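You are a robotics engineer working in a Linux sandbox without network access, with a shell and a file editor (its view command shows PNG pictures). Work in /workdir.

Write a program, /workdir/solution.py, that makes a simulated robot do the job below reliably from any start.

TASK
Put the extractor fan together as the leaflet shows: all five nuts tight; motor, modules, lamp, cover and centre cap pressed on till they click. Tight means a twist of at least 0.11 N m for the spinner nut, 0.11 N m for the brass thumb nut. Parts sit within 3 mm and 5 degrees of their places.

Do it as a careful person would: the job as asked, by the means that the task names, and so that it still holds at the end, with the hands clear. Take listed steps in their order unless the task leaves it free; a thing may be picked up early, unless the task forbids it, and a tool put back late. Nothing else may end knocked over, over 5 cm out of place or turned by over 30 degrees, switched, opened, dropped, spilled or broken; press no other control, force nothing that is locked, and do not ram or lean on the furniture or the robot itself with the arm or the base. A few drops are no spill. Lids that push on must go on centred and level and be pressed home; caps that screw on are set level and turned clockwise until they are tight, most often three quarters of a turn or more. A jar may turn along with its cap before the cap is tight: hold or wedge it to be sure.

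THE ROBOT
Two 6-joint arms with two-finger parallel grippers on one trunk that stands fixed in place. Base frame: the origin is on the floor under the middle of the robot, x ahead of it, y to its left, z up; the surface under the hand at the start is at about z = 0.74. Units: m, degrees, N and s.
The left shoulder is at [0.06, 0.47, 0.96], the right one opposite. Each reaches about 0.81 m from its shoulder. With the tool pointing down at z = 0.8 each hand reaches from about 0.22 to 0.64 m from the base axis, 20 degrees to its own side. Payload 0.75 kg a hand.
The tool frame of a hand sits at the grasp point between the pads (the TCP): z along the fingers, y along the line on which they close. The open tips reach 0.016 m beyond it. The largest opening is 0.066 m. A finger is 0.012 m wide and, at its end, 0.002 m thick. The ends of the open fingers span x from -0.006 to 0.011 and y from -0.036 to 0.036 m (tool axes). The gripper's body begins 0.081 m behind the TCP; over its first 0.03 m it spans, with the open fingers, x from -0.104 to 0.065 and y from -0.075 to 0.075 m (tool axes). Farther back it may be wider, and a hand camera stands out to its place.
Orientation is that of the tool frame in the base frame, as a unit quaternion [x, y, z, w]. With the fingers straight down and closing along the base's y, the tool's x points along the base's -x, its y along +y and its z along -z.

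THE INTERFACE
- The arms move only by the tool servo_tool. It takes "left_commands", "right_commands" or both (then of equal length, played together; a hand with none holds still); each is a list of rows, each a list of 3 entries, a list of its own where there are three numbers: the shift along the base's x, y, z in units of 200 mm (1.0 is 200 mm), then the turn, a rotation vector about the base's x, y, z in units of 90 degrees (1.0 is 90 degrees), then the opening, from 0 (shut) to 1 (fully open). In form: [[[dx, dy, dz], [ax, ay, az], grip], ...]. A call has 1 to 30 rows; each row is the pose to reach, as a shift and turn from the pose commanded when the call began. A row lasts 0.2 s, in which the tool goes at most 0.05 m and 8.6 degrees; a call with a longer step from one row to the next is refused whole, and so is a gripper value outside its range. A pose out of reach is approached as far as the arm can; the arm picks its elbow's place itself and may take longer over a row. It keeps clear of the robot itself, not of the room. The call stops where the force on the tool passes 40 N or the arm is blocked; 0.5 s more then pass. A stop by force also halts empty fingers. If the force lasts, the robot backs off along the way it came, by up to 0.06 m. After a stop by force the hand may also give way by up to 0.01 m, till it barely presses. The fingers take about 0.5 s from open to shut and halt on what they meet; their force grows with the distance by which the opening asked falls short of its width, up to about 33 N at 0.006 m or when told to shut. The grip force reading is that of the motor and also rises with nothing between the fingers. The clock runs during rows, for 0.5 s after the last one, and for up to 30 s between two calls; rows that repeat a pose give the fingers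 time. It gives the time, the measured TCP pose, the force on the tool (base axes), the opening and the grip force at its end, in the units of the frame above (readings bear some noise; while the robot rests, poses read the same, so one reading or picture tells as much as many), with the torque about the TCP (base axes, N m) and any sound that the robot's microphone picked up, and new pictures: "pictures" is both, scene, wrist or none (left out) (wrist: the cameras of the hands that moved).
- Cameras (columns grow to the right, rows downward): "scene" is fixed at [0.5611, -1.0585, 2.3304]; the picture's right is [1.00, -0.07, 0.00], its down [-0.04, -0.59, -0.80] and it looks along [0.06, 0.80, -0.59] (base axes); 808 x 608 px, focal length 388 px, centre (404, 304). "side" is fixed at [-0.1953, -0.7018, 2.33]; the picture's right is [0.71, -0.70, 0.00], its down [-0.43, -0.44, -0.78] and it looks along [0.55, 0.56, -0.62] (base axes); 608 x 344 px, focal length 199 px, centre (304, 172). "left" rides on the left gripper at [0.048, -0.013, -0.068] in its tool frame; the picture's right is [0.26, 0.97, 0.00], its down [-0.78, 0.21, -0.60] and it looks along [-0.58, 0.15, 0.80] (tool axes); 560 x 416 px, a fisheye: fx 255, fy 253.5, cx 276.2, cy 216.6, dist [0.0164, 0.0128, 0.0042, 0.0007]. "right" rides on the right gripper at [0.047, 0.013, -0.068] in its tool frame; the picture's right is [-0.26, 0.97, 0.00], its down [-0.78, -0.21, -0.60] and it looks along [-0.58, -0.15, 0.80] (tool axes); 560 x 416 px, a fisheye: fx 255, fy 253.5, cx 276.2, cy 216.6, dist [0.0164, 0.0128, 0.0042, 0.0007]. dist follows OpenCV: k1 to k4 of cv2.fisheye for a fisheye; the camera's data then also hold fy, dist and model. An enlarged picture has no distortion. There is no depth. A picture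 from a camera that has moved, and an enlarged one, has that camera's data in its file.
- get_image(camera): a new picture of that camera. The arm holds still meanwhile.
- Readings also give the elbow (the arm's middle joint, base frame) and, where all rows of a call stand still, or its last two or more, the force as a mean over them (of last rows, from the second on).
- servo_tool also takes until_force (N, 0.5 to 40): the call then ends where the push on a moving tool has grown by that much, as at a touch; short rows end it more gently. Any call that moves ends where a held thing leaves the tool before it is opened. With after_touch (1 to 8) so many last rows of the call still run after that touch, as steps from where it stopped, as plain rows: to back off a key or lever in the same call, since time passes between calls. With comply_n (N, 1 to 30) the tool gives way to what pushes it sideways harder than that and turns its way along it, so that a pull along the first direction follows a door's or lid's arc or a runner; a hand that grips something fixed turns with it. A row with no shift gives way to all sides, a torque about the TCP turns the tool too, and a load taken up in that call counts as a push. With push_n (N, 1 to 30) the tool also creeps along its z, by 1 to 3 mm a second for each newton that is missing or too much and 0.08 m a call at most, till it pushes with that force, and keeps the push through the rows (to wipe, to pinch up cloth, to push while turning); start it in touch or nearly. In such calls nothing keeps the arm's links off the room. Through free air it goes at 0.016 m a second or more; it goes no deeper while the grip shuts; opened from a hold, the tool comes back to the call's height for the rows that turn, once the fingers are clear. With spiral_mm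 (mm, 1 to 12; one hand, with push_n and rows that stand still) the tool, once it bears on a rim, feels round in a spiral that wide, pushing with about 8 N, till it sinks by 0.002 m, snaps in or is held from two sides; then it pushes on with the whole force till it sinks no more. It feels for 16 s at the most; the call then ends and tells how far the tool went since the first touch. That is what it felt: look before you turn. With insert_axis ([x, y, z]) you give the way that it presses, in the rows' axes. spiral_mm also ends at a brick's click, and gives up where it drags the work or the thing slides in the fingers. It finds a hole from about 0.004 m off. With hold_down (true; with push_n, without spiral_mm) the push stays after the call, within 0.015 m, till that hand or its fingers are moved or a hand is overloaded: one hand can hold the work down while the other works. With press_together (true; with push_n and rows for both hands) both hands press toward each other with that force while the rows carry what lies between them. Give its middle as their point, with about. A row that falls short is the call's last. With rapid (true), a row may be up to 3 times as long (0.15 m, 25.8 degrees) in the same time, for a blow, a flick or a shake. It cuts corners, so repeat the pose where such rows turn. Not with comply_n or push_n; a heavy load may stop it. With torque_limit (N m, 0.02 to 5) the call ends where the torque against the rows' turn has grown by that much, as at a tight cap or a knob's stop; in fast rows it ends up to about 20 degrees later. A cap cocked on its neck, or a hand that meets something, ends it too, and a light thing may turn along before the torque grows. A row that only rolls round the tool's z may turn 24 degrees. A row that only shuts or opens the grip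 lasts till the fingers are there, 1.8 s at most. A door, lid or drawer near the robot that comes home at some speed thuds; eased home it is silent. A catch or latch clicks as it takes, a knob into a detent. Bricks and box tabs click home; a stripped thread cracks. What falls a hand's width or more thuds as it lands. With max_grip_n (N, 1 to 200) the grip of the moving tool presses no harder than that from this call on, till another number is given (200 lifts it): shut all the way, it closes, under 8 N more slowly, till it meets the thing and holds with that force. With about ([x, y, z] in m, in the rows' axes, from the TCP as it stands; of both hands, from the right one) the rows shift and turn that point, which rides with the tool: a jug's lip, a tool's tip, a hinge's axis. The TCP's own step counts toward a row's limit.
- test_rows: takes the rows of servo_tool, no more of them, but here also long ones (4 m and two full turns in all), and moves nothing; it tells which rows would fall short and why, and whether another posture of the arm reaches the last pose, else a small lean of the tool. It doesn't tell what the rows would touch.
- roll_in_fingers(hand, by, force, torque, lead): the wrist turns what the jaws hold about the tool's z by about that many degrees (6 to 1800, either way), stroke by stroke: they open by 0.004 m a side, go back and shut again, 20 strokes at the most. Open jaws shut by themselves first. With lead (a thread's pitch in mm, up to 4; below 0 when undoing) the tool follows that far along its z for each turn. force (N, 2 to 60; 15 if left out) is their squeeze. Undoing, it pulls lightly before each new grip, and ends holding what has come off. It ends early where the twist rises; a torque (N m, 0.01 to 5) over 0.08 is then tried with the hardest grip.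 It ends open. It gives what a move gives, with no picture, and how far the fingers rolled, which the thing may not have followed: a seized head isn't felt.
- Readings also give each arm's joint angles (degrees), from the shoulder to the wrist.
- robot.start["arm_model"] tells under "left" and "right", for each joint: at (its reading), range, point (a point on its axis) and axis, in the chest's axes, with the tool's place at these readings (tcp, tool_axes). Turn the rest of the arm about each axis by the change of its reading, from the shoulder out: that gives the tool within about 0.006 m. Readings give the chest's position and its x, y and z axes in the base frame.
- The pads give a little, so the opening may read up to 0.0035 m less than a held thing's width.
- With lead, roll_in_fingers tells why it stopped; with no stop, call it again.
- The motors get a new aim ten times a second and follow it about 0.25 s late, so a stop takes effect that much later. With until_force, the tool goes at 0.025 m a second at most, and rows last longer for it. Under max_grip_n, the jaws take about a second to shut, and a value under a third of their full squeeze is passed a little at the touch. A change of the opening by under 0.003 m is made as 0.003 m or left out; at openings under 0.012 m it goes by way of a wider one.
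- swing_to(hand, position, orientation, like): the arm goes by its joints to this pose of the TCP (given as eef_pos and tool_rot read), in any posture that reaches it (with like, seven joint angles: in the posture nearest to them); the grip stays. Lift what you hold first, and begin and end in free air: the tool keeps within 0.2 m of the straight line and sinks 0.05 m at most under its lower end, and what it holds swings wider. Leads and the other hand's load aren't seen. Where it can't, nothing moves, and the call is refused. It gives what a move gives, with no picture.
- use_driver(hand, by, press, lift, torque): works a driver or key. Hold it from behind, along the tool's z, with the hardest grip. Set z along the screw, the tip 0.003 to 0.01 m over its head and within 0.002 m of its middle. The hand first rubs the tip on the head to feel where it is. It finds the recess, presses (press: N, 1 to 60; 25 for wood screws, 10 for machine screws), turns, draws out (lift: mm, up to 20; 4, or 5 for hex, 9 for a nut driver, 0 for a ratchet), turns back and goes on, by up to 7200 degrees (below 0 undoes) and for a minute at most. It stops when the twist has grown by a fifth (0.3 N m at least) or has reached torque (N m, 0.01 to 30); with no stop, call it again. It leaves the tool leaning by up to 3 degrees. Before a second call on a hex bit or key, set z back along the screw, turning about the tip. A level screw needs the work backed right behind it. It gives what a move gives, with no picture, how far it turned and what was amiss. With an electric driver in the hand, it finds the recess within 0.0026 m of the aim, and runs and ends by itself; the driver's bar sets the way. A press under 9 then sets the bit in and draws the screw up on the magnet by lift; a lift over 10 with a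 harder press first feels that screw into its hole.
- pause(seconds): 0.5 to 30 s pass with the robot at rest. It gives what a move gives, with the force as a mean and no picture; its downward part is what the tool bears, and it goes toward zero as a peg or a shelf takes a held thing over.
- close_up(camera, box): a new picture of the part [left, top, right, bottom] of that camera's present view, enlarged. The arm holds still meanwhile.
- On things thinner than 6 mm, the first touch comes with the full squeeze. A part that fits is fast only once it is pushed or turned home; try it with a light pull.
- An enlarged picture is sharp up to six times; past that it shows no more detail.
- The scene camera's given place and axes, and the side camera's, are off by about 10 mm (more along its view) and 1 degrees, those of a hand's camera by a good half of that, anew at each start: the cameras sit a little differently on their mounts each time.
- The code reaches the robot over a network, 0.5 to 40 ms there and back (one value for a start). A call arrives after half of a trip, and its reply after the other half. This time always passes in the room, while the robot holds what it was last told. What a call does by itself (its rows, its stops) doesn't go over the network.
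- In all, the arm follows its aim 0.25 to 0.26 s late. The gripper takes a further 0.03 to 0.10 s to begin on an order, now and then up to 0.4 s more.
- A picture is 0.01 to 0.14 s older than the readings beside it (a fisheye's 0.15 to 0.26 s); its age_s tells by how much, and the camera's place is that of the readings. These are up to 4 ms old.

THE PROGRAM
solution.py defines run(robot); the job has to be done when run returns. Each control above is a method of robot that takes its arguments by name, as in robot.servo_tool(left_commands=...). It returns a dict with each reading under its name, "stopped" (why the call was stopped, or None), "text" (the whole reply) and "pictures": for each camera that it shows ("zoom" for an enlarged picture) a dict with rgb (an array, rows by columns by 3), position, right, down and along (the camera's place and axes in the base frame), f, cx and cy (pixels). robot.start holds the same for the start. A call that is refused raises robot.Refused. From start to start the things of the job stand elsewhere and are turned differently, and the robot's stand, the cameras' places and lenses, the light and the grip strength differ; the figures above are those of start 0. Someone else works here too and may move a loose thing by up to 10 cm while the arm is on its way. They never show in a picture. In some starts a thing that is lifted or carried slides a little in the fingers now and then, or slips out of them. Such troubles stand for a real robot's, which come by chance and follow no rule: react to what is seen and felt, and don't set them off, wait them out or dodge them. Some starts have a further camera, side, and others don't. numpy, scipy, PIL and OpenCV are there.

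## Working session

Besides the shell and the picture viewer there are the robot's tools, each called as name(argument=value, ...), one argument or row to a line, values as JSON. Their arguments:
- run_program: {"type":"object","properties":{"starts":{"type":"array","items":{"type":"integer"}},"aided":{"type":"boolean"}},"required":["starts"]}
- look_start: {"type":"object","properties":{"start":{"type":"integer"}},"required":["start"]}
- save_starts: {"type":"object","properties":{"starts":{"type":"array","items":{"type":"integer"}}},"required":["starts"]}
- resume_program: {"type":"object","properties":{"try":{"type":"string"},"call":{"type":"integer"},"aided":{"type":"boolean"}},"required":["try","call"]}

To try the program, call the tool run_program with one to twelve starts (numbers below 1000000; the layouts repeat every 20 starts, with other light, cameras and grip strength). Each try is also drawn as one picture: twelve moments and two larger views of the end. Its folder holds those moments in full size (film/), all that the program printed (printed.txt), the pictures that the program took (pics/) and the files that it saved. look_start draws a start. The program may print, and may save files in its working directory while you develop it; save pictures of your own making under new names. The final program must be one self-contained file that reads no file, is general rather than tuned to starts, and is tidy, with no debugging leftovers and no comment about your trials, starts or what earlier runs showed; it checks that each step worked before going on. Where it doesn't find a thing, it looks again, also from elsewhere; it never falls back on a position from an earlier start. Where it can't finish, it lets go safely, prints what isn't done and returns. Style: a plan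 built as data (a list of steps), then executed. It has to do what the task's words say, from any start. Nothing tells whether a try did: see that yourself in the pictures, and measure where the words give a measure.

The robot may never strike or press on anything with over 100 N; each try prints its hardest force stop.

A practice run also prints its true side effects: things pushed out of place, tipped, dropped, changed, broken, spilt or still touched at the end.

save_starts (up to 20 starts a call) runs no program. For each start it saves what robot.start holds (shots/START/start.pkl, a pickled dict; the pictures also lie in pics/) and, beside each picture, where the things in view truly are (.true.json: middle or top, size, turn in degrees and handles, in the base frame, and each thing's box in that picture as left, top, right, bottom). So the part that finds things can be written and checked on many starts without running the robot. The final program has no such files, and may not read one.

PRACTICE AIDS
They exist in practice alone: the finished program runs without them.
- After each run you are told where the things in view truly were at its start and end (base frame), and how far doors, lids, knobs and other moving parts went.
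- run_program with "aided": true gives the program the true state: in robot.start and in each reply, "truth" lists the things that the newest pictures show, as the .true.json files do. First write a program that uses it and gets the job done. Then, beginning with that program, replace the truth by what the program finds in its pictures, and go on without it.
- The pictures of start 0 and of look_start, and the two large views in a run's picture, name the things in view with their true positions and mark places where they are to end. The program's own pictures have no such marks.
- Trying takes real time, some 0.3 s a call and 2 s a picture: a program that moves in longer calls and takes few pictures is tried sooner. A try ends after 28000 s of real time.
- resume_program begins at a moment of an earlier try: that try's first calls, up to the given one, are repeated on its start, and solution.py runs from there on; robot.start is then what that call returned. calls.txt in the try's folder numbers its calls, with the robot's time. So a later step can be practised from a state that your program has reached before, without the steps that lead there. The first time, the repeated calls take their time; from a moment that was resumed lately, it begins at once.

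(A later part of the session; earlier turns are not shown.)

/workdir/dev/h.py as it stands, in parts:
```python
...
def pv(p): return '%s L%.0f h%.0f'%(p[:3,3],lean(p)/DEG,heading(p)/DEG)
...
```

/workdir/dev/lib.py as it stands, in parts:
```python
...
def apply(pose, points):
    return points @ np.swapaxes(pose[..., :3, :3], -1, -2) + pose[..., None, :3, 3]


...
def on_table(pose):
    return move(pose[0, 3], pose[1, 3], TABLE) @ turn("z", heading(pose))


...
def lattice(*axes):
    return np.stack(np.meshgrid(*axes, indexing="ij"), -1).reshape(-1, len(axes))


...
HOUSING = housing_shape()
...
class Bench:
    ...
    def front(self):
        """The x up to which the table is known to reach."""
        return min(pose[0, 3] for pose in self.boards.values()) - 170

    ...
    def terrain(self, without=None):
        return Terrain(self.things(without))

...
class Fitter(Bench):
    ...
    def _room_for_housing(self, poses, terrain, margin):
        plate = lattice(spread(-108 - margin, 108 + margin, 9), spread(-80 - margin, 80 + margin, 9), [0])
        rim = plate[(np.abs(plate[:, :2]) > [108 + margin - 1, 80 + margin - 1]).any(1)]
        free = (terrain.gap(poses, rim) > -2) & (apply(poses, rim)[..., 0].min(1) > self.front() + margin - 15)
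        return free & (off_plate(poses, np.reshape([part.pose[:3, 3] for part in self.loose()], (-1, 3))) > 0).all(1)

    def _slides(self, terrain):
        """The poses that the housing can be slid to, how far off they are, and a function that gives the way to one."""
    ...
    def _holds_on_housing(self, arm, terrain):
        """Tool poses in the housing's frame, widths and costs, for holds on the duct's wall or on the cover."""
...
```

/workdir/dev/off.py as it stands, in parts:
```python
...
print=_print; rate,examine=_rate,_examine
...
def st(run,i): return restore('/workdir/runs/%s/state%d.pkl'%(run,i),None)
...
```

run_program(
  starts=[82,98,99,91,89,84,90,94,96,80,83,93],
)

```text
start 82: the program ran to its end; ended at 1440 s after 984 calls; force stops 0; side effects: none; picture: runs/056_start82/film.png
truly, at the start (base frame, m): fan housing middle [0.386, 0.138, 0.779], turned -7.0 degrees; impeller middle [0.347, 0.528, 0.761], turned 7.0 degrees; fan grille middle [0.507, 0.549, 0.761], turned 92.0 degrees; fan motor middle [0.302, 0.283, 0.78], turned -159.0 degrees; spinner nut middle [0.455, 0.283, 0.758], turned -30.0 degrees; timer module middle [0.316, -0.394, 0.751], turned 92.0 degrees; humidity sensor middle [0.411, -0.209, 0.764], turned 92.0 degrees; pilot lamp middle [0.36, -0.162, 0.761], turned 49.0 degrees; terminal cover middle [0.307, -0.277, 0.767], turned -86.0 degrees; brass thumb nut middle [0.31, 0.388, 0.755], turned 74.0 degrees; brass thumb nut middle [0.515, 0.272, 0.751], turned -128.0 degrees; brass thumb nut middle [0.307, -0.335, 0.755], turned -170.0 degrees; brass thumb nut middle [0.529, -0.338, 0.755], turned -102.0 degrees; brass centre cap middle [0.552, -0.094, 0.752], turned 151.0 degrees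; fan fittings board middle [0.41, -0.233, 0.744], turned -94.0 degrees; fan parts board middle [0.413, 0.414, 0.744], turned -89.0 degrees
truly, at the end (base frame, m): fan housing middle [0.32, 0.009, 0.779], turned -179.0 degrees; impeller middle [0.349, 0.011, 0.789], turned 75.0 degrees; fan grille middle [0.349, 0.009, 0.816], turned 1.0 degrees; fan motor middle [0.35, 0.009, 0.778], turned -176.0 degrees; spinner nut middle [0.35, 0.009, 0.81], turned 86.0 degrees; humidity sensor middle [0.244, 0.016, 0.765], turned 91.0 degrees; pilot lamp middle [0.243, 0.066, 0.762], turned 64.0 degrees; terminal cover middle [0.244, -0.012, 0.768], turned -179.0 degrees; brass thumb nut middle [0.407, 0.068, 0.815], turned 106.0 degrees; brass thumb nut middle [0.291, 0.067, 0.815], turned -104.0 degrees; brass thumb nut middle [0.408, -0.048, 0.815], turned -48.0 degrees; brass thumb nut middle [0.292, -0.049, 0.815], turned -8.0 degrees; brass centre cap middle [0.349, 0.009, 0.83], turned -95.0 degrees; fan parts board middle [0.413, 0.414, 0.744], turned -89.0 degrees; fan fittings board middle [0.41, -0.233, 0.744], turned -94.0 degrees
END 1440.1

start 98: the program ran to its end; ended at 1273 s after 876 calls; force stops 0; side effects: none; picture: runs/056_start98/film.png
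truly, at the start (base frame, m): fan housing middle [0.427, 0.021, 0.779], turned 159.0 degrees; impeller middle [0.419, 0.207, 0.758], turned -80.0 degrees; fan grille middle [0.506, 0.419, 0.761], turned 77.0 degrees; fan motor middle [0.561, 0.21, 0.776], turned -170.0 degrees; spinner nut middle [0.299, 0.491, 0.758], turned 51.0 degrees; timer module middle [0.387, -0.185, 0.764], turned 158.0 degrees; humidity sensor middle [0.353, -0.309, 0.764], turned -125.0 degrees; pilot lamp middle [0.467, -0.418, 0.761], turned 102.0 degrees; terminal cover middle [0.504, -0.294, 0.767], turned -56.0 degrees; brass thumb nut middle [0.329, 0.259, 0.755], turned 20.0 degrees; brass thumb nut middle [0.365, 0.431, 0.755], turned -136.0 degrees; brass thumb nut middle [0.593, -0.188, 0.75], turned -98.0 degrees; brass thumb nut middle [0.401, -0.281, 0.755], turned 23.0 degrees; brass centre cap middle [0.353, -0.41, 0.756], turned -129.0 degrees; fan fittings board middle [0.425, -0.29, 0.744], turned -91.0 degrees; fan parts board middle [0.424, 0.36, 0.744], turned -90.0 degrees
truly, at the end (base frame, m): fan housing middle [0.291, -0.013, 0.779], turned -89.0 degrees; impeller middle [0.29, 0.015, 0.789], turned -99.0 degrees; fan grille middle [0.291, 0.016, 0.816], turned 1.0 degrees; fan motor middle [0.291, 0.017, 0.778], turned 160.0 degrees; spinner nut middle [0.291, 0.017, 0.81], turned 123.0 degrees; timer module middle [0.335, -0.089, 0.765], turned 91.0 degrees; humidity sensor middle [0.285, -0.09, 0.765], turned -89.0 degrees; pilot lamp middle [0.235, -0.09, 0.762], turned 165.0 degrees; terminal cover middle [0.313, -0.089, 0.768], turned -89.0 degrees; brass thumb nut middle [0.348, 0.076, 0.815], turned 11.0 degrees; brass thumb nut middle [0.232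, 0.074, 0.815], turned -151.0 degrees; brass thumb nut middle [0.35, -0.04, 0.815], turned -54.0 degrees; brass thumb nut middle [0.234, -0.042, 0.815], turned -107.0 degrees; brass centre cap middle [0.291, 0.016, 0.83], turned -81.0 degrees; fan parts board middle [0.424, 0.36, 0.744], turned -90.0 degrees; fan fittings board middle [0.425, -0.29, 0.744], turned -91.0 degrees
thumb nut: the right hand stopped: out of reach; trying again
while getting clear: the right hand stopped: out of reach
END 1273.1

start 99: the program ran to its end; ended at 1231 s after 866 calls; force stops 0; side effects: none; picture: runs/056_start99/film.png
truly, at the start (base frame, m): fan housing middle [0.418, 0.013, 0.779], turned -166.0 degrees; impeller middle [0.345, 0.45, 0.761], turned 112.0 degrees; fan grille middle [0.532, 0.427, 0.761], turned -10.0 degrees; fan motor middle [0.553, 0.157, 0.775], turned 91.0 degrees; spinner nut middle [0.327, 0.27, 0.758], turned -17.0 degrees; timer module middle [0.441, -0.235, 0.764], turned -161.0 degrees; humidity sensor middle [0.475, -0.353, 0.764], turned 145.0 degrees; pilot lamp middle [0.303, -0.458, 0.761], turned -105.0 degrees; terminal cover middle [0.539, -0.44, 0.767], turned 176.0 degrees; brass thumb nut middle [0.302, 0.359, 0.755], turned -77.0 degrees; brass thumb nut middle [0.534, 0.246, 0.755], turned 81.0 degrees; brass thumb nut middle [0.3, -0.343, 0.755], turned 158.0 degrees; brass thumb nut middle [0.566, -0.248, 0.755], turned -16.0 degrees; brass centre cap middle [0.355, -0.334, 0.756], turned 88.0 degrees; fan parts board middle [0.424, 0.33, 0.744], turned -97.0 degrees; fan fittings board middle [0.427, -0.357, 0.744], turned -96.0 degrees
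truly, at the end (base frame, m): fan housing middle [0.328, -0.014, 0.779], turned -83.0 degrees; impeller middle [0.326, 0.017, 0.789], turned 63.0 degrees; fan grille middle [0.325, 0.015, 0.816], turned -83.0 degrees; fan motor middle [0.325, 0.016, 0.778], turned -26.0 degrees; spinner nut middle [0.325, 0.016, 0.81], turned -139.0 degrees; timer module middle [0.379, -0.084, 0.765], turned -83.0 degrees; humidity sensor middle [0.33, -0.09, 0.765], turned 97.0 degrees; pilot lamp middle [0.28, -0.097, 0.762], turned -127.0 degrees; terminal cover middle [0.358, -0.087, 0.768], turned -83.0 degrees; brass thumb nut middle [0.26, 0.066, 0.815], turned -97.0 degrees; brass thumb nut middle [0.375, 0.081, 0.815], turned 42.0 degrees; brass thumb nut middle [0.389, -0.035, 0.815], turned 166.0 degrees; brass thumb nut middle [0.274, -0.049, 0.815], turned 63.0 degrees; brass centre cap middle [0.325, 0.015, 0.83], turned 124.0 degrees; fan fittings board middle [0.427, -0.357, 0.744], turned -96.0 degrees; fan parts board middle [0.424, 0.33, 0.744], turned -97.0 degrees
thumb nut: the thumb nut did not get tight; trying again
END 1230.8

start 91: the program ran to its end; ended at 1240 s after 818 calls; force stops 0; side effects: none; picture: runs/056_start91/film.png
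truly, at the start (base frame, m): fan housing middle [0.491, -0.025, 0.779], turned 91.0 degrees; impeller middle [0.342, 0.305, 0.761], turned -10.0 degrees; fan grille middle [0.535, 0.415, 0.761], turned 29.0 degrees; fan motor middle [0.317, 0.161, 0.776], turned -76.0 degrees; spinner nut middle [0.469, 0.18, 0.758], turned 112.0 degrees; timer module middle [0.507, -0.46, 0.764], turned 176.0 degrees; humidity sensor middle [0.614, -0.355, 0.751], turned 154.0 degrees; pilot lamp middle [0.552, -0.422, 0.761], turned 37.0 degrees; terminal cover middle [0.312, -0.449, 0.765], turned 160.0 degrees; brass thumb nut middle [0.38, 0.22, 0.755], turned 118.0 degrees; brass thumb nut middle [0.381, 0.463, 0.75], turned 169.0 degrees; brass thumb nut middle [0.444, -0.234, 0.755], turned 30.0 degrees; brass thumb nut middle [0.341, -0.273, 0.755], turned -25.0 degrees; brass centre cap middle [0.383, -0.335, 0.756], turned -23.0 degrees; fan fittings board middle [0.431, -0.32, 0.744], turned -100.0 degrees; fan parts board middle [0.402, 0.313, 0.744], turned -90.0 degrees
truly, at the end (base frame, m): fan housing middle [0.317, -0.018, 0.779], turned -85.0 degrees; impeller middle [0.315, 0.011, 0.789], turned -39.0 degrees; fan grille middle [0.315, 0.013, 0.816], turned 6.0 degrees; fan motor middle [0.314, 0.012, 0.778], turned -72.0 degrees; spinner nut middle [0.314, 0.012, 0.81], turned 117.0 degrees; timer module middle [0.366, -0.09, 0.765], turned 95.0 degrees; humidity sensor middle [0.316, -0.094, 0.765], turned 96.0 degrees; pilot lamp middle [0.267, -0.099, 0.762], turned 101.0 degrees; terminal cover middle [0.344, -0.092, 0.768], turned -85.0 degrees; brass thumb nut middle [0.251, 0.064, 0.815], turned 102.0 degrees; brass thumb nut middle [0.367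, 0.075, 0.815], turned -123.0 degrees; brass thumb nut middle [0.378, -0.04, 0.815], turned 34.0 degrees; brass thumb nut middle [0.262, -0.051, 0.815], turned -159.0 degrees; brass centre cap middle [0.315, 0.013, 0.83], turned 8.0 degrees; fan parts board middle [0.403, 0.313, 0.744], turned -90.0 degrees; fan fittings board middle [0.431, -0.32, 0.744], turned -100.0 degrees
END 1239.9

start 89: the program ran to its end; ended at 1187 s after 805 calls; force stops 0; side effects: none; picture: runs/056_start89/film.png
truly, at the start (base frame, m): fan housing middle [0.505, 0.037, 0.779], turned -95.0 degrees; impeller middle [0.427, 0.428, 0.761], turned 6.0 degrees; fan grille middle [0.618, 0.362, 0.761], turned -32.0 degrees; fan motor middle [0.429, 0.208, 0.776], turned -109.0 degrees; spinner nut middle [0.542, 0.205, 0.749], turned -95.0 degrees; timer module middle [0.318, -0.391, 0.764], turned 139.0 degrees; humidity sensor middle [0.519, -0.315, 0.764], turned -170.0 degrees; pilot lamp middle [0.375, -0.343, 0.761], turned -171.0 degrees; terminal cover middle [0.586, -0.286, 0.767], turned 1.0 degrees; brass thumb nut middle [0.492, 0.233, 0.755], turned -9.0 degrees; brass thumb nut middle [0.426, 0.335, 0.755], turned 89.0 degrees; brass thumb nut middle [0.361, -0.216, 0.755], turned -9.0 degrees; brass thumb nut middle [0.361, -0.41, 0.75], turned -8.0 degrees; brass centre cap middle [0.431, -0.144, 0.756], turned 4.0 degrees; fan parts board middle [0.471, 0.362, 0.744], turned -92.0 degrees; fan fittings board middle [0.458, -0.274, 0.744], turned -95.0 degrees
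truly, at the end (base frame, m): fan housing middle [0.338, -0.015, 0.779], turned -90.0 degrees; impeller middle [0.339, 0.014, 0.789], turned -47.0 degrees; fan grille middle [0.338, 0.014, 0.816], turned -90.0 degrees; fan motor middle [0.338, 0.015, 0.778], turned -124.0 degrees; spinner nut middle [0.338, 0.015, 0.81], turned -112.0 degrees; humidity sensor middle [0.33, -0.091, 0.765], turned -180.0 degrees; pilot lamp middle [0.28, -0.091, 0.762], turned -156.0 degrees; terminal cover middle [0.358, -0.091, 0.768], turned 89.0 degrees; brass thumb nut middle [0.281, 0.073, 0.815], turned -40.0 degrees; brass thumb nut middle [0.397, 0.073, 0.815], turned 59.0 degrees; brass thumb nut middle [0.28, -0.043, 0.815], turned 177.0 degrees; brass thumb nut middle [0.396, -0.043, 0.815], turned 118.0 degrees; brass centre cap middle [0.338, 0.014, 0.83], turned 20.0 degrees; fan parts board middle [0.471, 0.362, 0.744], turned -92.0 degrees; fan fittings board middle [0.458, -0.274, 0.744], turned -95.0 degrees
END 1187.2

start 84: the program ran to its end; ended at 1510 s after 1015 calls; force stops 0; side effects: none; picture: runs/056_start84/film.png
truly, at the start (base frame, m): fan housing middle [0.441, 0.122, 0.779], turned -15.0 degrees; impeller middle [0.363, 0.561, 0.761], turned 69.0 degrees; fan grille middle [0.575, 0.505, 0.76], turned 179.0 degrees; fan motor middle [0.466, 0.332, 0.78], turned -166.0 degrees; spinner nut middle [0.276, 0.319, 0.753], turned -1.0 degrees; timer module middle [0.346, -0.305, 0.762], turned -137.0 degrees; humidity sensor middle [0.286, -0.291, 0.764], turned -178.0 degrees; pilot lamp middle [0.566, -0.101, 0.761], turned 33.0 degrees; terminal cover middle [0.509, -0.307, 0.764], turned 69.0 degrees; brass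 thumb nut middle [0.352, 0.442, 0.755], turned -75.0 degrees; brass thumb nut middle [0.389, 0.361, 0.755], turned 131.0 degrees; brass thumb nut middle [0.329, -0.172, 0.755], turned -175.0 degrees; brass thumb nut middle [0.59, -0.179, 0.746], turned -167.0 degrees; brass centre cap middle [0.474, -0.17, 0.756], turned 35.0 degrees; fan fittings board middle [0.419, -0.159, 0.744], turned -87.0 degrees; fan parts board middle [0.413, 0.464, 0.744], turned -90.0 degrees
truly, at the end (base frame, m): fan housing middle [0.342, 0.213, 0.779], turned -18.0 degrees; impeller middle [0.316, 0.221, 0.789], turned -9.0 degrees; fan grille middle [0.314, 0.221, 0.816], turned 162.0 degrees; fan motor middle [0.314, 0.222, 0.778], turned 143.0 degrees; spinner nut middle [0.314, 0.222, 0.81], turned -127.0 degrees; timer module middle [0.428, 0.23, 0.765], turned -17.0 degrees; humidity sensor middle [0.412, 0.182, 0.765], turned 72.0 degrees; pilot lamp middle [0.397, 0.134, 0.762], turned 51.0 degrees; terminal cover middle [0.421, 0.209, 0.768], turned 162.0 degrees; brass thumb nut middle [0.241, 0.184, 0.815], turned 11.0 degrees; brass thumb nut middle [0.387, 0.259, 0.815], turned 96.0 degrees; brass thumb nut middle [0.276, 0.295, 0.815], turned -36.0 degrees; brass thumb nut middle [0.351, 0.149, 0.815], turned -64.0 degrees; brass centre cap middle [0.314, 0.221, 0.83], turned 96.0 degrees; fan parts board middle [0.413, 0.464, 0.744], turned -90.0 degrees; fan fittings board middle [0.419, -0.159, 0.744], turned -87.0 degrees
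END 1510.3

start 90: the program ran to its end; ended at 662 s after 418 calls; force stops 0; side effects: none; picture: runs/056_start90/film.png
truly, at the start (base frame, m): fan housing middle [0.408, -0.056, 0.779], turned 174.0 degrees; impeller middle [0.383, 0.359, 0.761], turned -58.0 degrees; fan grille middle [0.547, 0.291, 0.761], turned -77.0 degrees; fan motor middle [0.371, 0.147, 0.78], turned -87.0 degrees; spinner nut middle [0.302, 0.098, 0.749], turned -97.0 degrees; timer module middle [0.328, -0.527, 0.751], turned -55.0 degrees; humidity sensor middle [0.39, -0.333, 0.764], turned 90.0 degrees; pilot lamp middle [0.514, -0.436, 0.761], turned 94.0 degrees; terminal cover middle [0.561, -0.373, 0.767], turned 105.0 degrees; brass thumb nut middle [0.332, 0.223, 0.755], turned -20.0 degrees; brass thumb nut middle [0.422, 0.237, 0.755], turned 131.0 degrees; brass thumb nut middle [0.468, -0.406, 0.755], turned -10.0 degrees; brass thumb nut middle [0.431, -0.391, 0.755], turned -89.0 degrees; brass centre cap middle [0.374, -0.235, 0.756], turned 146.0 degrees; fan fittings board middle [0.407, -0.369, 0.744], turned -90.0 degrees; fan parts board middle [0.423, 0.256, 0.744], turned -94.0 degrees
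truly, at the end (base frame, m): fan housing middle [0.293, -0.011, 0.779], turned -167.0 degrees; impeller middle [0.32, -0.005, 0.789], turned 180.0 degrees; fan grille middle [0.547, 0.29, 0.761], turned -77.0 degrees; fan motor middle [0.322, -0.005, 0.778], turned 180.0 degrees; spinner nut middle [0.322, -0.005, 0.81], turned 161.0 degrees; timer module middle [0.227, -0.069, 0.765], turned 13.0 degrees; humidity sensor middle [0.217, -0.02, 0.765], turned 102.0 degrees; pilot lamp middle [0.206, 0.029, 0.762], turned 138.0 degrees; terminal cover middle [0.561, -0.373, 0.767], turned 105.0 degrees; brass thumb nut middle [0.332, 0.223, 0.755], turned -20.0 degrees; brass thumb nut middle [0.422, 0.237, 0.755], turned 131.0 degrees; brass thumb nut middle [0.468, -0.406, 0.755], turned -10.0 degrees; brass thumb nut middle [0.431, -0.391, 0.755], turned -89.0 degrees; brass centre cap middle [0.374, -0.235, 0.756], turned 146.0 degrees; fan parts board middle [0.423, 0.256, 0.744], turned -94.0 degrees; fan fittings board middle [0.407, -0.369, 0.744], turned -90.0 degrees
lamp: the right hand cannot put the lamp on as it holds it; trying again
terminal cover: no hand gets to the place of the terminal cover; trying again
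terminal cover: no hand gets to the place of the terminal cover; trying again
terminal cover: no hand gets to the place of the terminal cover; trying again
terminal cover: no hand gets to the place of the terminal cover; trying again
terminal cover: no hand gets to the place of the terminal cover; trying again
terminal cover: no hand gets to the place of the terminal cover; trying again
terminal cover: no hand gets to the place of the terminal cover; trying again
ABORT
END 662.5

start 94: the program ran to its end; ended at 1335 s after 875 calls; force stops 0; side effects: none; picture: runs/056_start94/film.png
truly, at the start (base frame, m): fan housing middle [0.476, -0.044, 0.779], turned 87.0 degrees; impeller middle [0.317, 0.353, 0.761], turned -48.0 degrees; fan grille middle [0.576, 0.358, 0.76], turned -6.0 degrees; fan motor middle [0.441, 0.246, 0.78], turned -104.0 degrees; spinner nut middle [0.589, 0.194, 0.758], turned 172.0 degrees; timer module middle [0.518, -0.49, 0.751], turned -63.0 degrees; humidity sensor middle [0.39, -0.212, 0.764], turned -174.0 degrees; pilot lamp middle [0.426, -0.166, 0.747], turned -179.0 degrees; terminal cover middle [0.587, -0.364, 0.766], turned 103.0 degrees; brass thumb nut middle [0.41, 0.183, 0.755], turned -161.0 degrees; brass thumb nut middle [0.339, 0.224, 0.755], turned -114.0 degrees; brass thumb nut middle [0.325, -0.432, 0.755], turned -173.0 degrees; brass thumb nut middle [0.507, -0.274, 0.755], turned 47.0 degrees; brass centre cap middle [0.441, -0.358, 0.756], turned -64.0 degrees; fan parts board middle [0.424, 0.273, 0.744], turned -79.0 degrees; fan fittings board middle [0.428, -0.323, 0.744], turned -90.0 degrees
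truly, at the end (base frame, m): fan housing middle [0.315, -0.02, 0.779], turned -84.0 degrees; impeller middle [0.311, 0.009, 0.789], turned -97.0 degrees; fan grille middle [0.312, 0.009, 0.816], turned -84.0 degrees; fan motor middle [0.312, 0.01, 0.778], turned -145.0 degrees; spinner nut middle [0.312, 0.01, 0.81], turned -59.0 degrees; timer module middle [0.365, -0.091, 0.765], turned 96.0 degrees; humidity sensor middle [0.315, -0.096, 0.765], turned -173.0 degrees; pilot lamp middle [0.265, -0.102, 0.762], turned -25.0 degrees; terminal cover middle [0.343, -0.093, 0.768], turned -84.0 degrees; brass thumb nut middle [0.363, 0.074, 0.815], turned 177.0 degrees; brass thumb nut middle [0.248, 0.062, 0.815], turned -74.0 degrees; brass thumb nut middle [0.26, -0.054, 0.815], turned -72.0 degrees; brass thumb nut middle [0.376, -0.041, 0.815], turned 56.0 degrees; brass centre cap middle [0.312, 0.009, 0.83], turned -13.0 degrees; fan fittings board middle [0.428, -0.323, 0.744], turned -90.0 degrees; fan parts board middle [0.423, 0.276, 0.744], turned -80.0 degrees
END 1334.5

start 96: the program ran to its end; ended at 1360 s after 923 calls; force stops 0; side effects: none; picture: runs/056_start96/film.png
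truly, at the start (base frame, m): fan housing middle [0.399, 0.012, 0.779], turned -5.0 degrees; impeller middle [0.325, 0.331, 0.761], turned 70.0 degrees; fan grille middle [0.53, 0.5, 0.761], turned 25.0 degrees; fan motor middle [0.467, 0.313, 0.78], turned 165.0 degrees; spinner nut middle [0.533, 0.272, 0.758], turned -61.0 degrees; timer module middle [0.49, -0.292, 0.764], turned 169.0 degrees; humidity sensor middle [0.479, -0.121, 0.751], turned -125.0 degrees; pilot lamp middle [0.535, -0.227, 0.761], turned -126.0 degrees; terminal cover middle [0.321, -0.412, 0.767], turned -129.0 degrees; brass thumb nut middle [0.442, 0.207, 0.746], turned 32.0 degrees; brass thumb nut middle [0.412, 0.434, 0.755], turned -27.0 degrees; brass thumb nut middle [0.415, -0.346, 0.755], turned -53.0 degrees; brass thumb nut middle [0.529, -0.34, 0.755], turned 29.0 degrees; brass centre cap middle [0.352, -0.31, 0.756], turned -89.0 degrees; fan fittings board middle [0.389, -0.282, 0.744], turned -89.0 degrees; fan parts board middle [0.383, 0.397, 0.744], turned -88.0 degrees
truly, at the end (base frame, m): fan housing middle [0.311, -0.034, 0.779], turned -90.0 degrees; impeller middle [0.312, -0.004, 0.789], turned 27.0 degrees; fan grille middle [0.311, -0.005, 0.816], turned 0.0 degrees; fan motor middle [0.311, -0.004, 0.778], turned 120.0 degrees; spinner nut middle [0.311, -0.004, 0.81], turned -104.0 degrees; timer module middle [0.352, -0.11, 0.765], turned -90.0 degrees; humidity sensor middle [0.302, -0.11, 0.765], turned -90.0 degrees; pilot lamp middle [0.252, -0.11, 0.762], turned -97.0 degrees; terminal cover middle [0.33, -0.11, 0.768], turned -90.0 degrees; brass thumb nut middle [0.369, 0.054, 0.815], turned 22.0 degrees; brass thumb nut middle [0.253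, 0.054, 0.815], turned -99.0 degrees; brass thumb nut middle [0.253, -0.062, 0.815], turned 14.0 degrees; brass thumb nut middle [0.369, -0.062, 0.815], turned 20.0 degrees; brass centre cap middle [0.311, -0.005, 0.83], turned -85.0 degrees; fan parts board middle [0.383, 0.397, 0.744], turned -88.0 degrees; fan fittings board middle [0.389, -0.282, 0.744], turned -89.0 degrees
thumb nut: the thumb nut was not there to be gripped again; trying again
thumb nut: the thumb nut did not get tight; trying again
END 1359.6

start 80: the program ran to its end; ended at 1173 s after 779 calls; force stops 0; side effects: none; picture: runs/056_start80/film.png
truly, at the start (base frame, m): fan housing middle [0.442, -0.027, 0.779], turned -2.0 degrees; impeller middle [0.349, 0.444, 0.761], turned 164.0 degrees; fan grille middle [0.486, 0.338, 0.761], turned 177.0 degrees; fan motor middle [0.321, 0.216, 0.78], turned -125.0 degrees; spinner nut middle [0.534, 0.189, 0.758], turned 126.0 degrees; timer module middle [0.4, -0.192, 0.764], turned 178.0 degrees; humidity sensor middle [0.322, -0.421, 0.764], turned -19.0 degrees; pilot lamp middle [0.528, -0.367, 0.761], turned 161.0 degrees; terminal cover middle [0.381, -0.351, 0.767], turned -99.0 degrees; brass thumb nut middle [0.354, 0.291, 0.755], turned 48.0 degrees; brass thumb nut middle [0.468, 0.169, 0.75], turned 173.0 degrees; brass thumb nut middle [0.531, -0.23, 0.755], turned 30.0 degrees; brass thumb nut middle [0.577, -0.34, 0.755], turned -90.0 degrees; brass centre cap middle [0.303, -0.175, 0.752], turned 33.0 degrees; fan parts board middle [0.435, 0.319, 0.744], turned -93.0 degrees; fan fittings board middle [0.433, -0.327, 0.744], turned -93.0 degrees
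truly, at the end (base frame, m): fan housing middle [0.327, -0.017, 0.779], turned -96.0 degrees; impeller middle [0.329, 0.015, 0.789], turned 107.0 degrees; fan grille middle [0.33, 0.012, 0.816], turned 174.0 degrees; fan motor middle [0.33, 0.013, 0.778], turned -149.0 degrees; spinner nut middle [0.33, 0.013, 0.81], turned -179.0 degrees; timer module middle [0.36, -0.097, 0.765], turned -96.0 degrees; pilot lamp middle [0.26, -0.086, 0.762], turned -145.0 degrees; terminal cover middle [0.338, -0.094, 0.768], turned -97.0 degrees; brass thumb nut middle [0.279, 0.077, 0.815], turned 13.0 degrees; brass thumb nut middle [0.394, 0.064, 0.815], turned -173.0 degrees; brass thumb nut middle [0.381, -0.051, 0.815], turned 40.0 degrees; brass centre cap middle [0.33, 0.012, 0.83], turned 31.0 degrees; fan fittings board middle [0.433, -0.327, 0.744], turned -93.0 degrees; fan parts board middle [0.435, 0.319, 0.744], turned -93.0 degrees
END 1173.5

start 83: the program ran to its end; ended at 1290 s after 883 calls; force stops 0; side effects: none; picture: runs/056_start83/film.png
truly, at the start (base frame, m): fan housing middle [0.438, 0.001, 0.779], turned -74.0 degrees; impeller middle [0.442, 0.325, 0.761], turned 171.0 degrees; fan grille middle [0.578, 0.401, 0.761], turned -95.0 degrees; fan motor middle [0.338, 0.213, 0.78], turned 11.0 degrees; spinner nut middle [0.402, 0.452, 0.758], turned -137.0 degrees; timer module middle [0.468, -0.283, 0.764], turned 107.0 degrees; humidity sensor middle [0.304, -0.212, 0.764], turned 122.0 degrees; pilot lamp middle [0.289, -0.25, 0.761], turned 166.0 degrees; terminal cover middle [0.525, -0.46, 0.765], turned -129.0 degrees; brass thumb nut middle [0.322, 0.45, 0.755], turned 131.0 degrees; brass thumb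 nut middle [0.525, 0.213, 0.755], turned 90.0 degrees; brass thumb nut middle [0.581, -0.218, 0.755], turned 108.0 degrees; brass centre cap middle [0.338, -0.357, 0.756], turned 31.0 degrees; fan parts board middle [0.447, 0.324, 0.744], turned -89.0 degrees; fan fittings board middle [0.438, -0.315, 0.744], turned -86.0 degrees; fan leaflet middle [0.724, -0.09, 0.873], turned -89.0 degrees
truly, at the end (base frame, m): fan housing middle [0.308, -0.018, 0.779], turned -102.0 degrees; impeller middle [0.313, 0.012, 0.789], turned 133.0 degrees; fan grille middle [0.314, 0.011, 0.816], turned -102.0 degrees; fan motor middle [0.314, 0.011, 0.778], turned -29.0 degrees; spinner nut middle [0.314, 0.011, 0.81], turned -152.0 degrees; pilot lamp middle [0.236, -0.081, 0.762], turned -176.0 degrees; terminal cover middle [0.312, -0.097, 0.768], turned -102.0 degrees; brass thumb nut middle [0.269, 0.08, 0.815], turned 35.0 degrees; brass thumb nut middle [0.383, 0.056, 0.815], turned 49.0 degrees; brass thumb nut middle [0.246, -0.034, 0.815], turned 45.0 degrees; brass thumb nut middle [0.359, -0.057, 0.815], turned 101.0 degrees; brass centre cap middle [0.314, 0.011, 0.83], turned 65.0 degrees; fan fittings board middle [0.438, -0.315, 0.744], turned -86.0 degrees; fan parts board middle [0.447, 0.324, 0.744], turned -89.0 degrees
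END 1289.8

start 93: the program ran to its end; ended at 1172 s after 764 calls; force stops 0; side effects: none; picture: runs/056_start93/film.png
truly, at the start (base frame, m): fan housing middle [0.442, -0.018, 0.779], turned -104.0 degrees; impeller middle [0.337, 0.275, 0.761], turned -96.0 degrees; fan grille middle [0.548, 0.353, 0.761], turned 103.0 degrees; fan motor middle [0.322, 0.176, 0.78], turned -171.0 degrees; spinner nut middle [0.408, 0.359, 0.758], turned -70.0 degrees; timer module middle [0.304, -0.348, 0.764], turned 28.0 degrees; humidity sensor middle [0.551, -0.202, 0.764], turned 101.0 degrees; pilot lamp middle [0.482, -0.294, 0.761], turned -129.0 degrees; terminal cover middle [0.564, -0.343, 0.767], turned -125.0 degrees; brass thumb nut middle [0.546, 0.237, 0.755], turned 92.0 degrees; brass thumb nut middle [0.467, 0.176, 0.755], turned -84.0 degrees; brass thumb nut middle [0.315, -0.43, 0.755], turned -100.0 degrees; brass thumb nut middle [0.386, -0.289, 0.755], turned 46.0 degrees; brass centre cap middle [0.535, -0.436, 0.756], turned -19.0 degrees; fan fittings board middle [0.419, -0.333, 0.744], turned -87.0 degrees; fan parts board middle [0.438, 0.279, 0.744], turned -89.0 degrees
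truly, at the end (base frame, m): fan housing middle [0.314, -0.008, 0.779], turned -86.0 degrees; impeller middle [0.312, 0.02, 0.789], turned -111.0 degrees; fan grille middle [0.312, 0.022, 0.816], turned 94.0 degrees; fan motor middle [0.312, 0.022, 0.778], turned 178.0 degrees; spinner nut middle [0.312, 0.022, 0.81], turned 46.0 degrees; timer module middle [0.361, -0.081, 0.765], turned 94.0 degrees; pilot lamp middle [0.261, -0.088, 0.762], turned -80.0 degrees; terminal cover middle [0.339, -0.083, 0.768], turned -86.0 degrees; brass thumb nut middle [0.25, 0.075, 0.815], turned 56.0 degrees; brass thumb nut middle [0.366, 0.084, 0.815], turned -107.0 degrees; brass thumb nut middle [0.258, -0.04, 0.815], turned 158.0 degrees; brass thumb nut middle [0.374, -0.032, 0.815], turned 69.0 degrees; brass centre cap middle [0.312, 0.022, 0.83], turned 45.0 degrees; fan fittings board middle [0.419, -0.333, 0.744], turned -87.0 degrees; fan parts board middle [0.439, 0.279, 0.744], turned -89.0 degrees
END 1171.6
```

```bash
cd /workdir; grep -n "dragged\|== \|##\|hold \|TEXT" runs/056_start90/log.txt | cut -c1-230
```

```text
1:   2    2 == 0 calibrate the left arm (real 1 s, cpu 1)
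13:  22   37 ## done: calibrate the left arm
14:  22   37 == 1 find the leaflet (real 69 s, cpu 5)
16:  25   45 ## done: find the leaflet
17:  25   45 == 2 find the left board (real 81 s, cpu 6)
19:  27   48 ## done: find the left board
20:  27   48 == 3 calibrate the right arm (real 88 s, cpu 6)
33:  47   83 ## done: calibrate the right arm
34:  47   83 == 4 find the right board (real 149 s, cpu 10)
36:  49   86 ## done: find the right board
37:  49   86 == 5 find the parts (real 157 s, cpu 11)
60:  69  135 ## done: find the parts
61:  69  135 == 6 bring the housing within reach (real 288 s, cpu 32)
66:  80  158   dragged right [397.5 -65.  740. ] L0 h174 -> [307.5 -50.  740. ] L0 h-86 got [313.5 -52.9 739.9] L0 h-94 hold [21.6  0.  63. ] pitch 0
67:  80  158 ## done: bring the housing within reach
68:  80  158 == 7 press the motor in (real 328 s, cpu 34)
69:  80  158   hold left pitch 0 lean 0 w 40.0  0.1s
71:  83  167   hold left pitch 0 lean 0 w 40.0  0.1s
83: 113  202 ## done: press the motor in
84: 113  202 == 8 put the impeller on (real 400 s, cpu 37)
85: 113  202   hold left pitch 0 lean 0 w 34.0  0.1s
87: 115  207   hold left pitch 0 lean 0 w 34.0  0.2s
101: 147  248 ## done: put the impeller on
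102: 147  248 == 9 tighten the spinner nut (real 482 s, cpu 39)
103: 147  248   hold left pitch 144 lean 36 w 24.0 relay [412.4 325.2 761. ] L90 h-84 0.9s
105: 150  257   hold left pitch 144 lean 36 w 24.0 relay [412.4 325.2 761. ] L90 h-84 0.9s
109: 164  279   hold left pitch 36 lean 54 w 24.0 relay [329.4 160.  749. ] L0 h-114 1.1s
111: 167  292   hold left pitch 36 lean 54 w 24.0 relay [329.4 160.  749. ] L0 h-60 1.0s
115: 181  313   hold left pitch 0 lean 0 w 24.0  0.1s
117: 183  317   hold left pitch 0 lean 0 w 24.0  0.1s
157: 293  468 ## done: tighten the spinner nut
158: 293  468 == 10 press the lamp in (real 869 s, cpu 51)
159: 293  468   hold right pitch 0 lean 0 w 14.0  0.1s
161: 296  477   hold right pitch 0 lean 0 w 14.0  0.1s
169: 315  506 ## lamp: the right hand cannot put the lamp on as it holds it; trying again
170: 317  508   hold right pitch 10 lean 10 w 14.0  0.1s
172: 319  514   hold right pitch 10 lean 8 w 14.0  0.1s
174: 321  516   hold right pitch 10 lean 10 w 14.0  0.1s
184: 344  542 ## done: press the lamp in
185: 344  542 == 11 press the humidity sensor in (real 996 s, cpu 59)
186: 344  542   hold right pitch 10 lean 10 w 22.0  0.1s
188: 346  548   hold right pitch 10 lean 10 w 22.0  0.0s
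198: 366  573 ## done: press the humidity sensor in
199: 366  573 == 12 press the timer in (real 1047 s, cpu 61)
201: 368  579   hold right pitch 44 lean 46 w 34.0 relay [ 349.4 -320.   748.9] L0 h120 0.9s
203: 371  590   hold right pitch 52 lean 38 w 34.0 relay [ 309.4 -300.   748.9] L0 h-60 0.8s
205: 374  600   hold right pitch 52 lean 38 w 34.0 relay [ 309.4 -300.   748.9] L0 h-60 1.0s
209: 388  623   hold right pitch 0 lean 0 w 34.0  0.1s
211: 390  627   hold right pitch 0 lean 0 w 34.0  0.0s
221: 414  656 ## done: press the timer in
222: 414  656 == 13 press the cover on (real 1173 s, cpu 68)
223: 414  656 ## terminal cover: no hand gets to the place of the terminal cover; trying again
224: 416  659 ## terminal cover: no hand gets to the place of the terminal cover; trying again
225: 418  662 ## terminal cover: no hand gets to the place of the terminal cover; trying again
226: 418  662 ## terminal cover: no hand gets to the place of the terminal cover; trying again
227: 418  662 ## terminal cover: no hand gets to the place of the terminal cover; trying again
228: 418  662 ## terminal cover: no hand gets to the place of the terminal cover; trying again
229: 418  662 ## terminal cover: no hand gets to the place of the terminal cover; trying again
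```

```bash
cd /workdir; grep -B28 -A22 "out of reach; trying" runs/056_start98/log.txt | cut -c1-250
```

```text
 705 1011    centre [ 0.8  1.7 -1.5] -> [-1.4  0.6 -1. ] n 1
 707 1014   housing 0.67 [ 5.2 -0.5  0. ] [ 0.  -0.  -2.3]
 708 1016    centre [-1.9 -0.3  1.6] -> [ 0.7 -0.   1.5] n 1
 711 1023    > servo_tool  stopped in row 14 (right hand): the torque grew by the amount asked; the commanded pose is now the measured one
 712 1023    roll the torque grew 104 [ 2.9 -0.5 -1.7] F -0.1 M 0.2 w 18.3
 715 1026    centre [2.6 1.8 1.6] -> [0.8 0.1 1.9] n 1
 717 1030   housing 0.68 [ 3.7 -1.  -0. ] [-0.   0.  -1.7]
 720 1034    centre [-5.8 -3.5  2.4] -> [0.8 0.9 0.1] n 3
 723 1037    > servo_tool  stopped in row 4 (right hand): the torque grew by the amount asked; the commanded pose is now the measured one
 724 1038    roll the torque grew -148 [ 2.4 -5.1 -0.2] F -0.2 M 0.18 w 18.3
 727 1040   housing 0.67 [2.8 1.3 0. ] [ 0.  -0.  -2.5]
 727 1040   seated 0.70 [-0.2 -0.1 -0.1] L1 h-0
 727 1040 ## done: tighten thumb nut 3
 727 1040 == 18 tighten thumb nut 4 (real 2118 s, cpu 76)
 730 1050   loose thumb nut 0.55 (other way 0.30) [ 610.5 -167.1  749.7] L90 h84 moved [-1.  -1.1  0.4]
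 730 1050   hold right pitch 110 lean 20 w 20.0 relay [ 366.2 -177.   759. ] L90 h60 1.2s
 732 1054   loose thumb nut 0.52 (other way 0.31) [ 610.5 -167.1  749.8] L90 h84 moved [-0.   0.   0.2]
 732 1054   hold right pitch 110 lean 20 w 20.0 relay [ 408.4 -174.8  759. ] L90 h30 1.0s
 736 1059    settle False [2.1 1.8 0.6] F 3.7 n 3
 737 1061   grab miss [1.5 0.5 1.1] w 18.8
 744 1070    descend [-0.5 -0.1  0.6] F 12.2/9.8 n 5
 746 1073   hold right pitch 44 lean 46 w 20.0 relay [ 391.4 -200.   749.3] L0 h90 1.0s
 749 1084   loose thumb nut 0.56 (other way 0.34) [ 408.7 -175.4  758.6] L90 h30 moved [-0.3 -0.7 -0.5]
 749 1084   hold right pitch 44 lean 46 w 20.0 relay [ 391.4 -200.   749.3] L0 h90 1.0s
 752 1088    settle False [2.1 0.2 0.8] F 4.5 n 2
 753 1090   grab miss [ 2.1 -0.1  0.8] w 18.8
 760 1103    descend [-1.4 -0.4 -0.4] F 11.9/8.6 n 4
 762 1105    TEXT ['left_joint angles: [7.8, -27.3, 0.0, 128.7, 5.8, 78.1, 97.2]', 'right_joint angles: [61.6, 25.4, 0.0, 132.8, -97.0, 37.7, -28.0]', "right hand out of reach, approached as far as the arm can: row 3 (row 3: the arm would meet the ro
 763 1106 ## thumb nut: the right hand stopped: out of reach; trying again
 765 1108    TEXT ['left_joint angles: [7.8, -27.3, 0.0, 128.7, 5.8, 78.1, 97.2]', 'right_joint angles: [61.6, 25.3, 0.0, 133.0, -96.8, 37.5, -28.3]', "right hand out of reach, approached as far as the arm can: row 1 (row 1: the arm would meet the ro
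 766 1108 ## while getting clear: the right hand stopped: out of reach
 766 1108   hold right pitch 0 lean 0 w 20.0  0.1s
 768 1114   loose thumb nut 0.71 (other way 0.39) [ 392.8 -200.1  749.2] L0 h90 moved [ 0.1 -0.6 -0.1]
 768 1114   hold right pitch 0 lean 0 w 20.0  0.1s
 772 1119    settle True [-0.7  0.2 -0.5] F 4.9 n 3
 773 1120   grab miss [-0.4 -0.  -0.2] w 18.8
 775 1126   housing 0.60 [-0.5 -0.4  0. ] [0.  0.  0.3]
 775 1126   held 0.70 [ 0.7  0.  20.4] L0.4 slid [-0.5  0.   0.2] [-0.2  0.4 -0. ] w 18.8
 779 1130    settle True [-0.2  0.5 -0.2] F 2.2 n 3
 784 1135    descend [-0.6 -0.4 -5. ] F 10.4/9.5 n 5
 784 1135   inserted [-0.2 -0.7  5. ] L0 h-0
 786 1140    roll None 159 [ 1.6 -0.7  4.3] F 8.4 M 0.05 w 18.8
 790 1145   housing 0.64 [ 7.4 -3.7  0.1] [-0.1  0.   5. ]
 792 1148    centre [-1. -1. -1.] -> [-0.6 -0.5 -0.6] n 2
 795 1154    roll None 159 [ 2.8 -0.9  3.1] F 4.3 M 0.07 w 18.6
 799 1160   housing 0.62 [ 2.1 -0.4  0. ] [0.  0.  0.3]
 800 1161    centre [-1.  -0.2 -1.5] -> [-0.6 -0.2  0. ] n 1
 803 1167    roll None 159 [ 3.9 -1.4  1.4] F 9.4 M 0.05 w 18.3
 807 1172   housing 0.62 [ 0.1 -0.3  0. ] [-0.  -0.  -2.4]
 810 1179    roll None 159 [ 3.4 -0.8  0.6] F 3.0 M 0.04 w 18.3
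 814 1185   housing 0.60 [ 0.6 -0.2 -0. ] [ 0.  -0.  -1.3]
```

```bash
cd /workdir; sed -n 117,170p runs/056_start90/log.txt | cut -c1-200; cat > /tmp/b.py <<'E'
exec(open('/workdir/dev/off.py').read())
f=st('056_start90',13); print(pv(f.housing),'front',f.front())
others=f.terrain(HOUSING)
poses,d,way=f._slides(others); print(len(poses),np.sort(d)[:10])
here=on_table(f.housing); print(f._room_for_housing(here[None],others,1))
print(apply(here,lattice([-108,108],[-80,80],[0])))
for arm in f.arms:
    p,w,c=f._holds_on_housing(arm,f.terrain()); print(arm.name,len(p))
E
python3 /tmp/b.py
```

```text
 183  317   hold left pitch 0 lean 0 w 24.0  0.1s
 187  322    settle True [ 0.6 -0.5 -0.3] F 4.7 n 3
 188  323   grab miss [ 0.5 -0.7  0.1] w 23.0
 190  328   housing 0.61 [ 0.7 -0.8  0. ] [-0.1 -0.  -0.5]
 190  328   held 0.55 [ 0.5 -0.1 19.3] L0.8 slid [ 0.  -0.  -0.1] [ 0.7 -0.5 -0. ] w 23.0
 196  334    settle True [-0.2 -0.3  0.5] F 2.8 n 5
 200  337    descend [-0.1 -1.1 -5.8] F 11.3/9.5 n 4
 200  337   inserted [ 1.1 -0.   5.8] L0 h-0
 202  342    roll None 159 [-1.1 -0.8  4.7] F 0.8 M 0.06 w 23.0
 206  346    centre [-0.7  0.4 -1.8] -> [-0.3  0.  -1. ] n 2
 208  349   housing 0.64 [ 0.1  2.6 -0. ] [ 0.  -0.   5.8]
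 211  358    roll None 160 [-1.4 -0.2  3.4] F 6.6 M 0.02 w 22.6
 215  364   housing 0.64 [-0.9 -0.8  0. ] [ 0.  0. -1.]
 216  365    centre [-1.1  4.3 -3.6] -> [ 0.2 -0.   0.5] n 1
 219  373    roll None 159 [-2.9 -1.7  2. ] F 10.1 M 0.11 w 22.2
 223  378   housing 0.63 [-2.  -3.8  0. ] [-0.   0.  -5.4]
 226  381    centre [ 0.4  2.6 -0.4] -> [-0.7 -0.1  0.1] n 3
 229  387    roll None 159 [-2.4 -1.9  1.7] F 3.2 M 0.02 w 22.2
 233  393   housing 0.64 [-2.1  1.5  0. ] [0.1 0.  5. ]
 234  394    centre [ 0.5  2.  -2.1] -> [0.6 0.5 1.7] n 1
 237  402    roll None 159 [-4.4 -2.5 -1.7] F 5.0 M 0.03 w 22.2
 241  408   housing 0.66 [-3.2 -2.  -0. ] [ 0.  -0.  -1.3]
 243  410    centre [0.2 2.1 0.7] -> [0.4 0.2 1.6] n 2
 246  417    roll None 159 [-4.9 -2.4 -1.5] F 6.8 M 0.05 w 22.2
 249  420    centre [ 0.9 -3.5  1.5] -> [ 0.2 -0.8 -0.6] n 1
 251  423   housing 0.66 [-1.7 -3.   0.1] [-0.   0.  -3.2]
 256  428    centre [-0.2  3.6 -0.8] -> [-0.4  2.  -5.3] n 5
 259  434    roll None 158 [-1.   0.9  4.9] F 0.6 M 0.16 w 22.6
 266  441    centre [-3.1  0.7 -7. ] -> [-0.5  0.9 -3.2] n 5
 268  444   housing 0.40 [-1.9  3.2 -0. ] [-0.  -0.   3.3]
 273  450    centre [3.4 0.8 1.9] -> [-0.9 -0.3 -1.8] n 5
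 276  453    > servo_tool  stopped in row 2 (left hand): the torque grew by the amount asked; the commanded pose is now the measured one
 277  454    roll the torque grew -154 [-1.6 -0.9  1.7] F -3.1 M 0.16 w 22.6
 282  458    centre [ 0.8  1.2 -1.8] -> [-0.4 -0.1 -1. ] n 3
 284  459   housing 0.52 [-1.1  7.  -0. ] [ 0.  -0.  14.4]
 286  461    centre [-1.4 -0.  -1.1] -> [-0.7 -0.1 -0.7] n 2
 289  465    > servo_tool  stopped in row 3 (left hand): the torque grew by the amount asked; the commanded pose is now the measured one
 290  466    roll the torque grew -151 [-3.5  0.7  0.5] F -2.2 M 0.13 w 22.6
 293  468   housing 0.43 [ 0.5 -0.8  0. ] [ 0.   0.  -1.5]
 293  468   seated 0.66 [-0.  0.  0.] L0 h-0
 293  468 ## done: tighten the spinner nut
 293  468 == 10 press the lamp in (real 869 s, cpu 51)
 293  468   hold right pitch 0 lean 0 w 14.0  0.1s
 296  477   loose lamp 0.62 (other way 0.15) [ 497.2 -445.4  748.6] L1 h-0 moved [-3.   0.8  1.5]
 296  477   hold right pitch 0 lean 0 w 14.0  0.1s
 301  482    settle True [ 0.3 -0.3 -0.4] F 4.5 n 4
 302  484   grab miss [ 0.4 -0.1 -0.2] w 12.9
 304  488   housing 0.14 [ 0.1  0.7 -0.1] [0.  0.  0.6]
 304  488   held 0.71 [ 0.3 -0.3 27.6] L1.7 slid [-0.2 -0.1  0.4] [ 0.8 -1.5 -0. ] w 12.9
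 306  492   housing 0.29 [-1.5  1.2 -0. ] [ 0.  -0.   0.4]
 306  492   search housing 0.59 [283.5 -17.6 740.1] L0 h-168
 313  503    descend [-0.2 -0.1  0.4] F 12.8/10.1 n 5
 315  506 ## lamp: the right hand cannot put the lamp on as it holds it; trying again
 317  508   hold right pitch 10 lean 10 w 14.0  0.1s
[283.7 -18.6 739.9] L0 h-168 front 221.35023224013014
1 [0.]
[False]
[[ 373.3   81.6  740. ]
 [ 405.7  -75.1  740. ]
 [ 161.7   37.8  740. ]
 [ 194.2 -118.8  740. ]]
left 51
right 65
```

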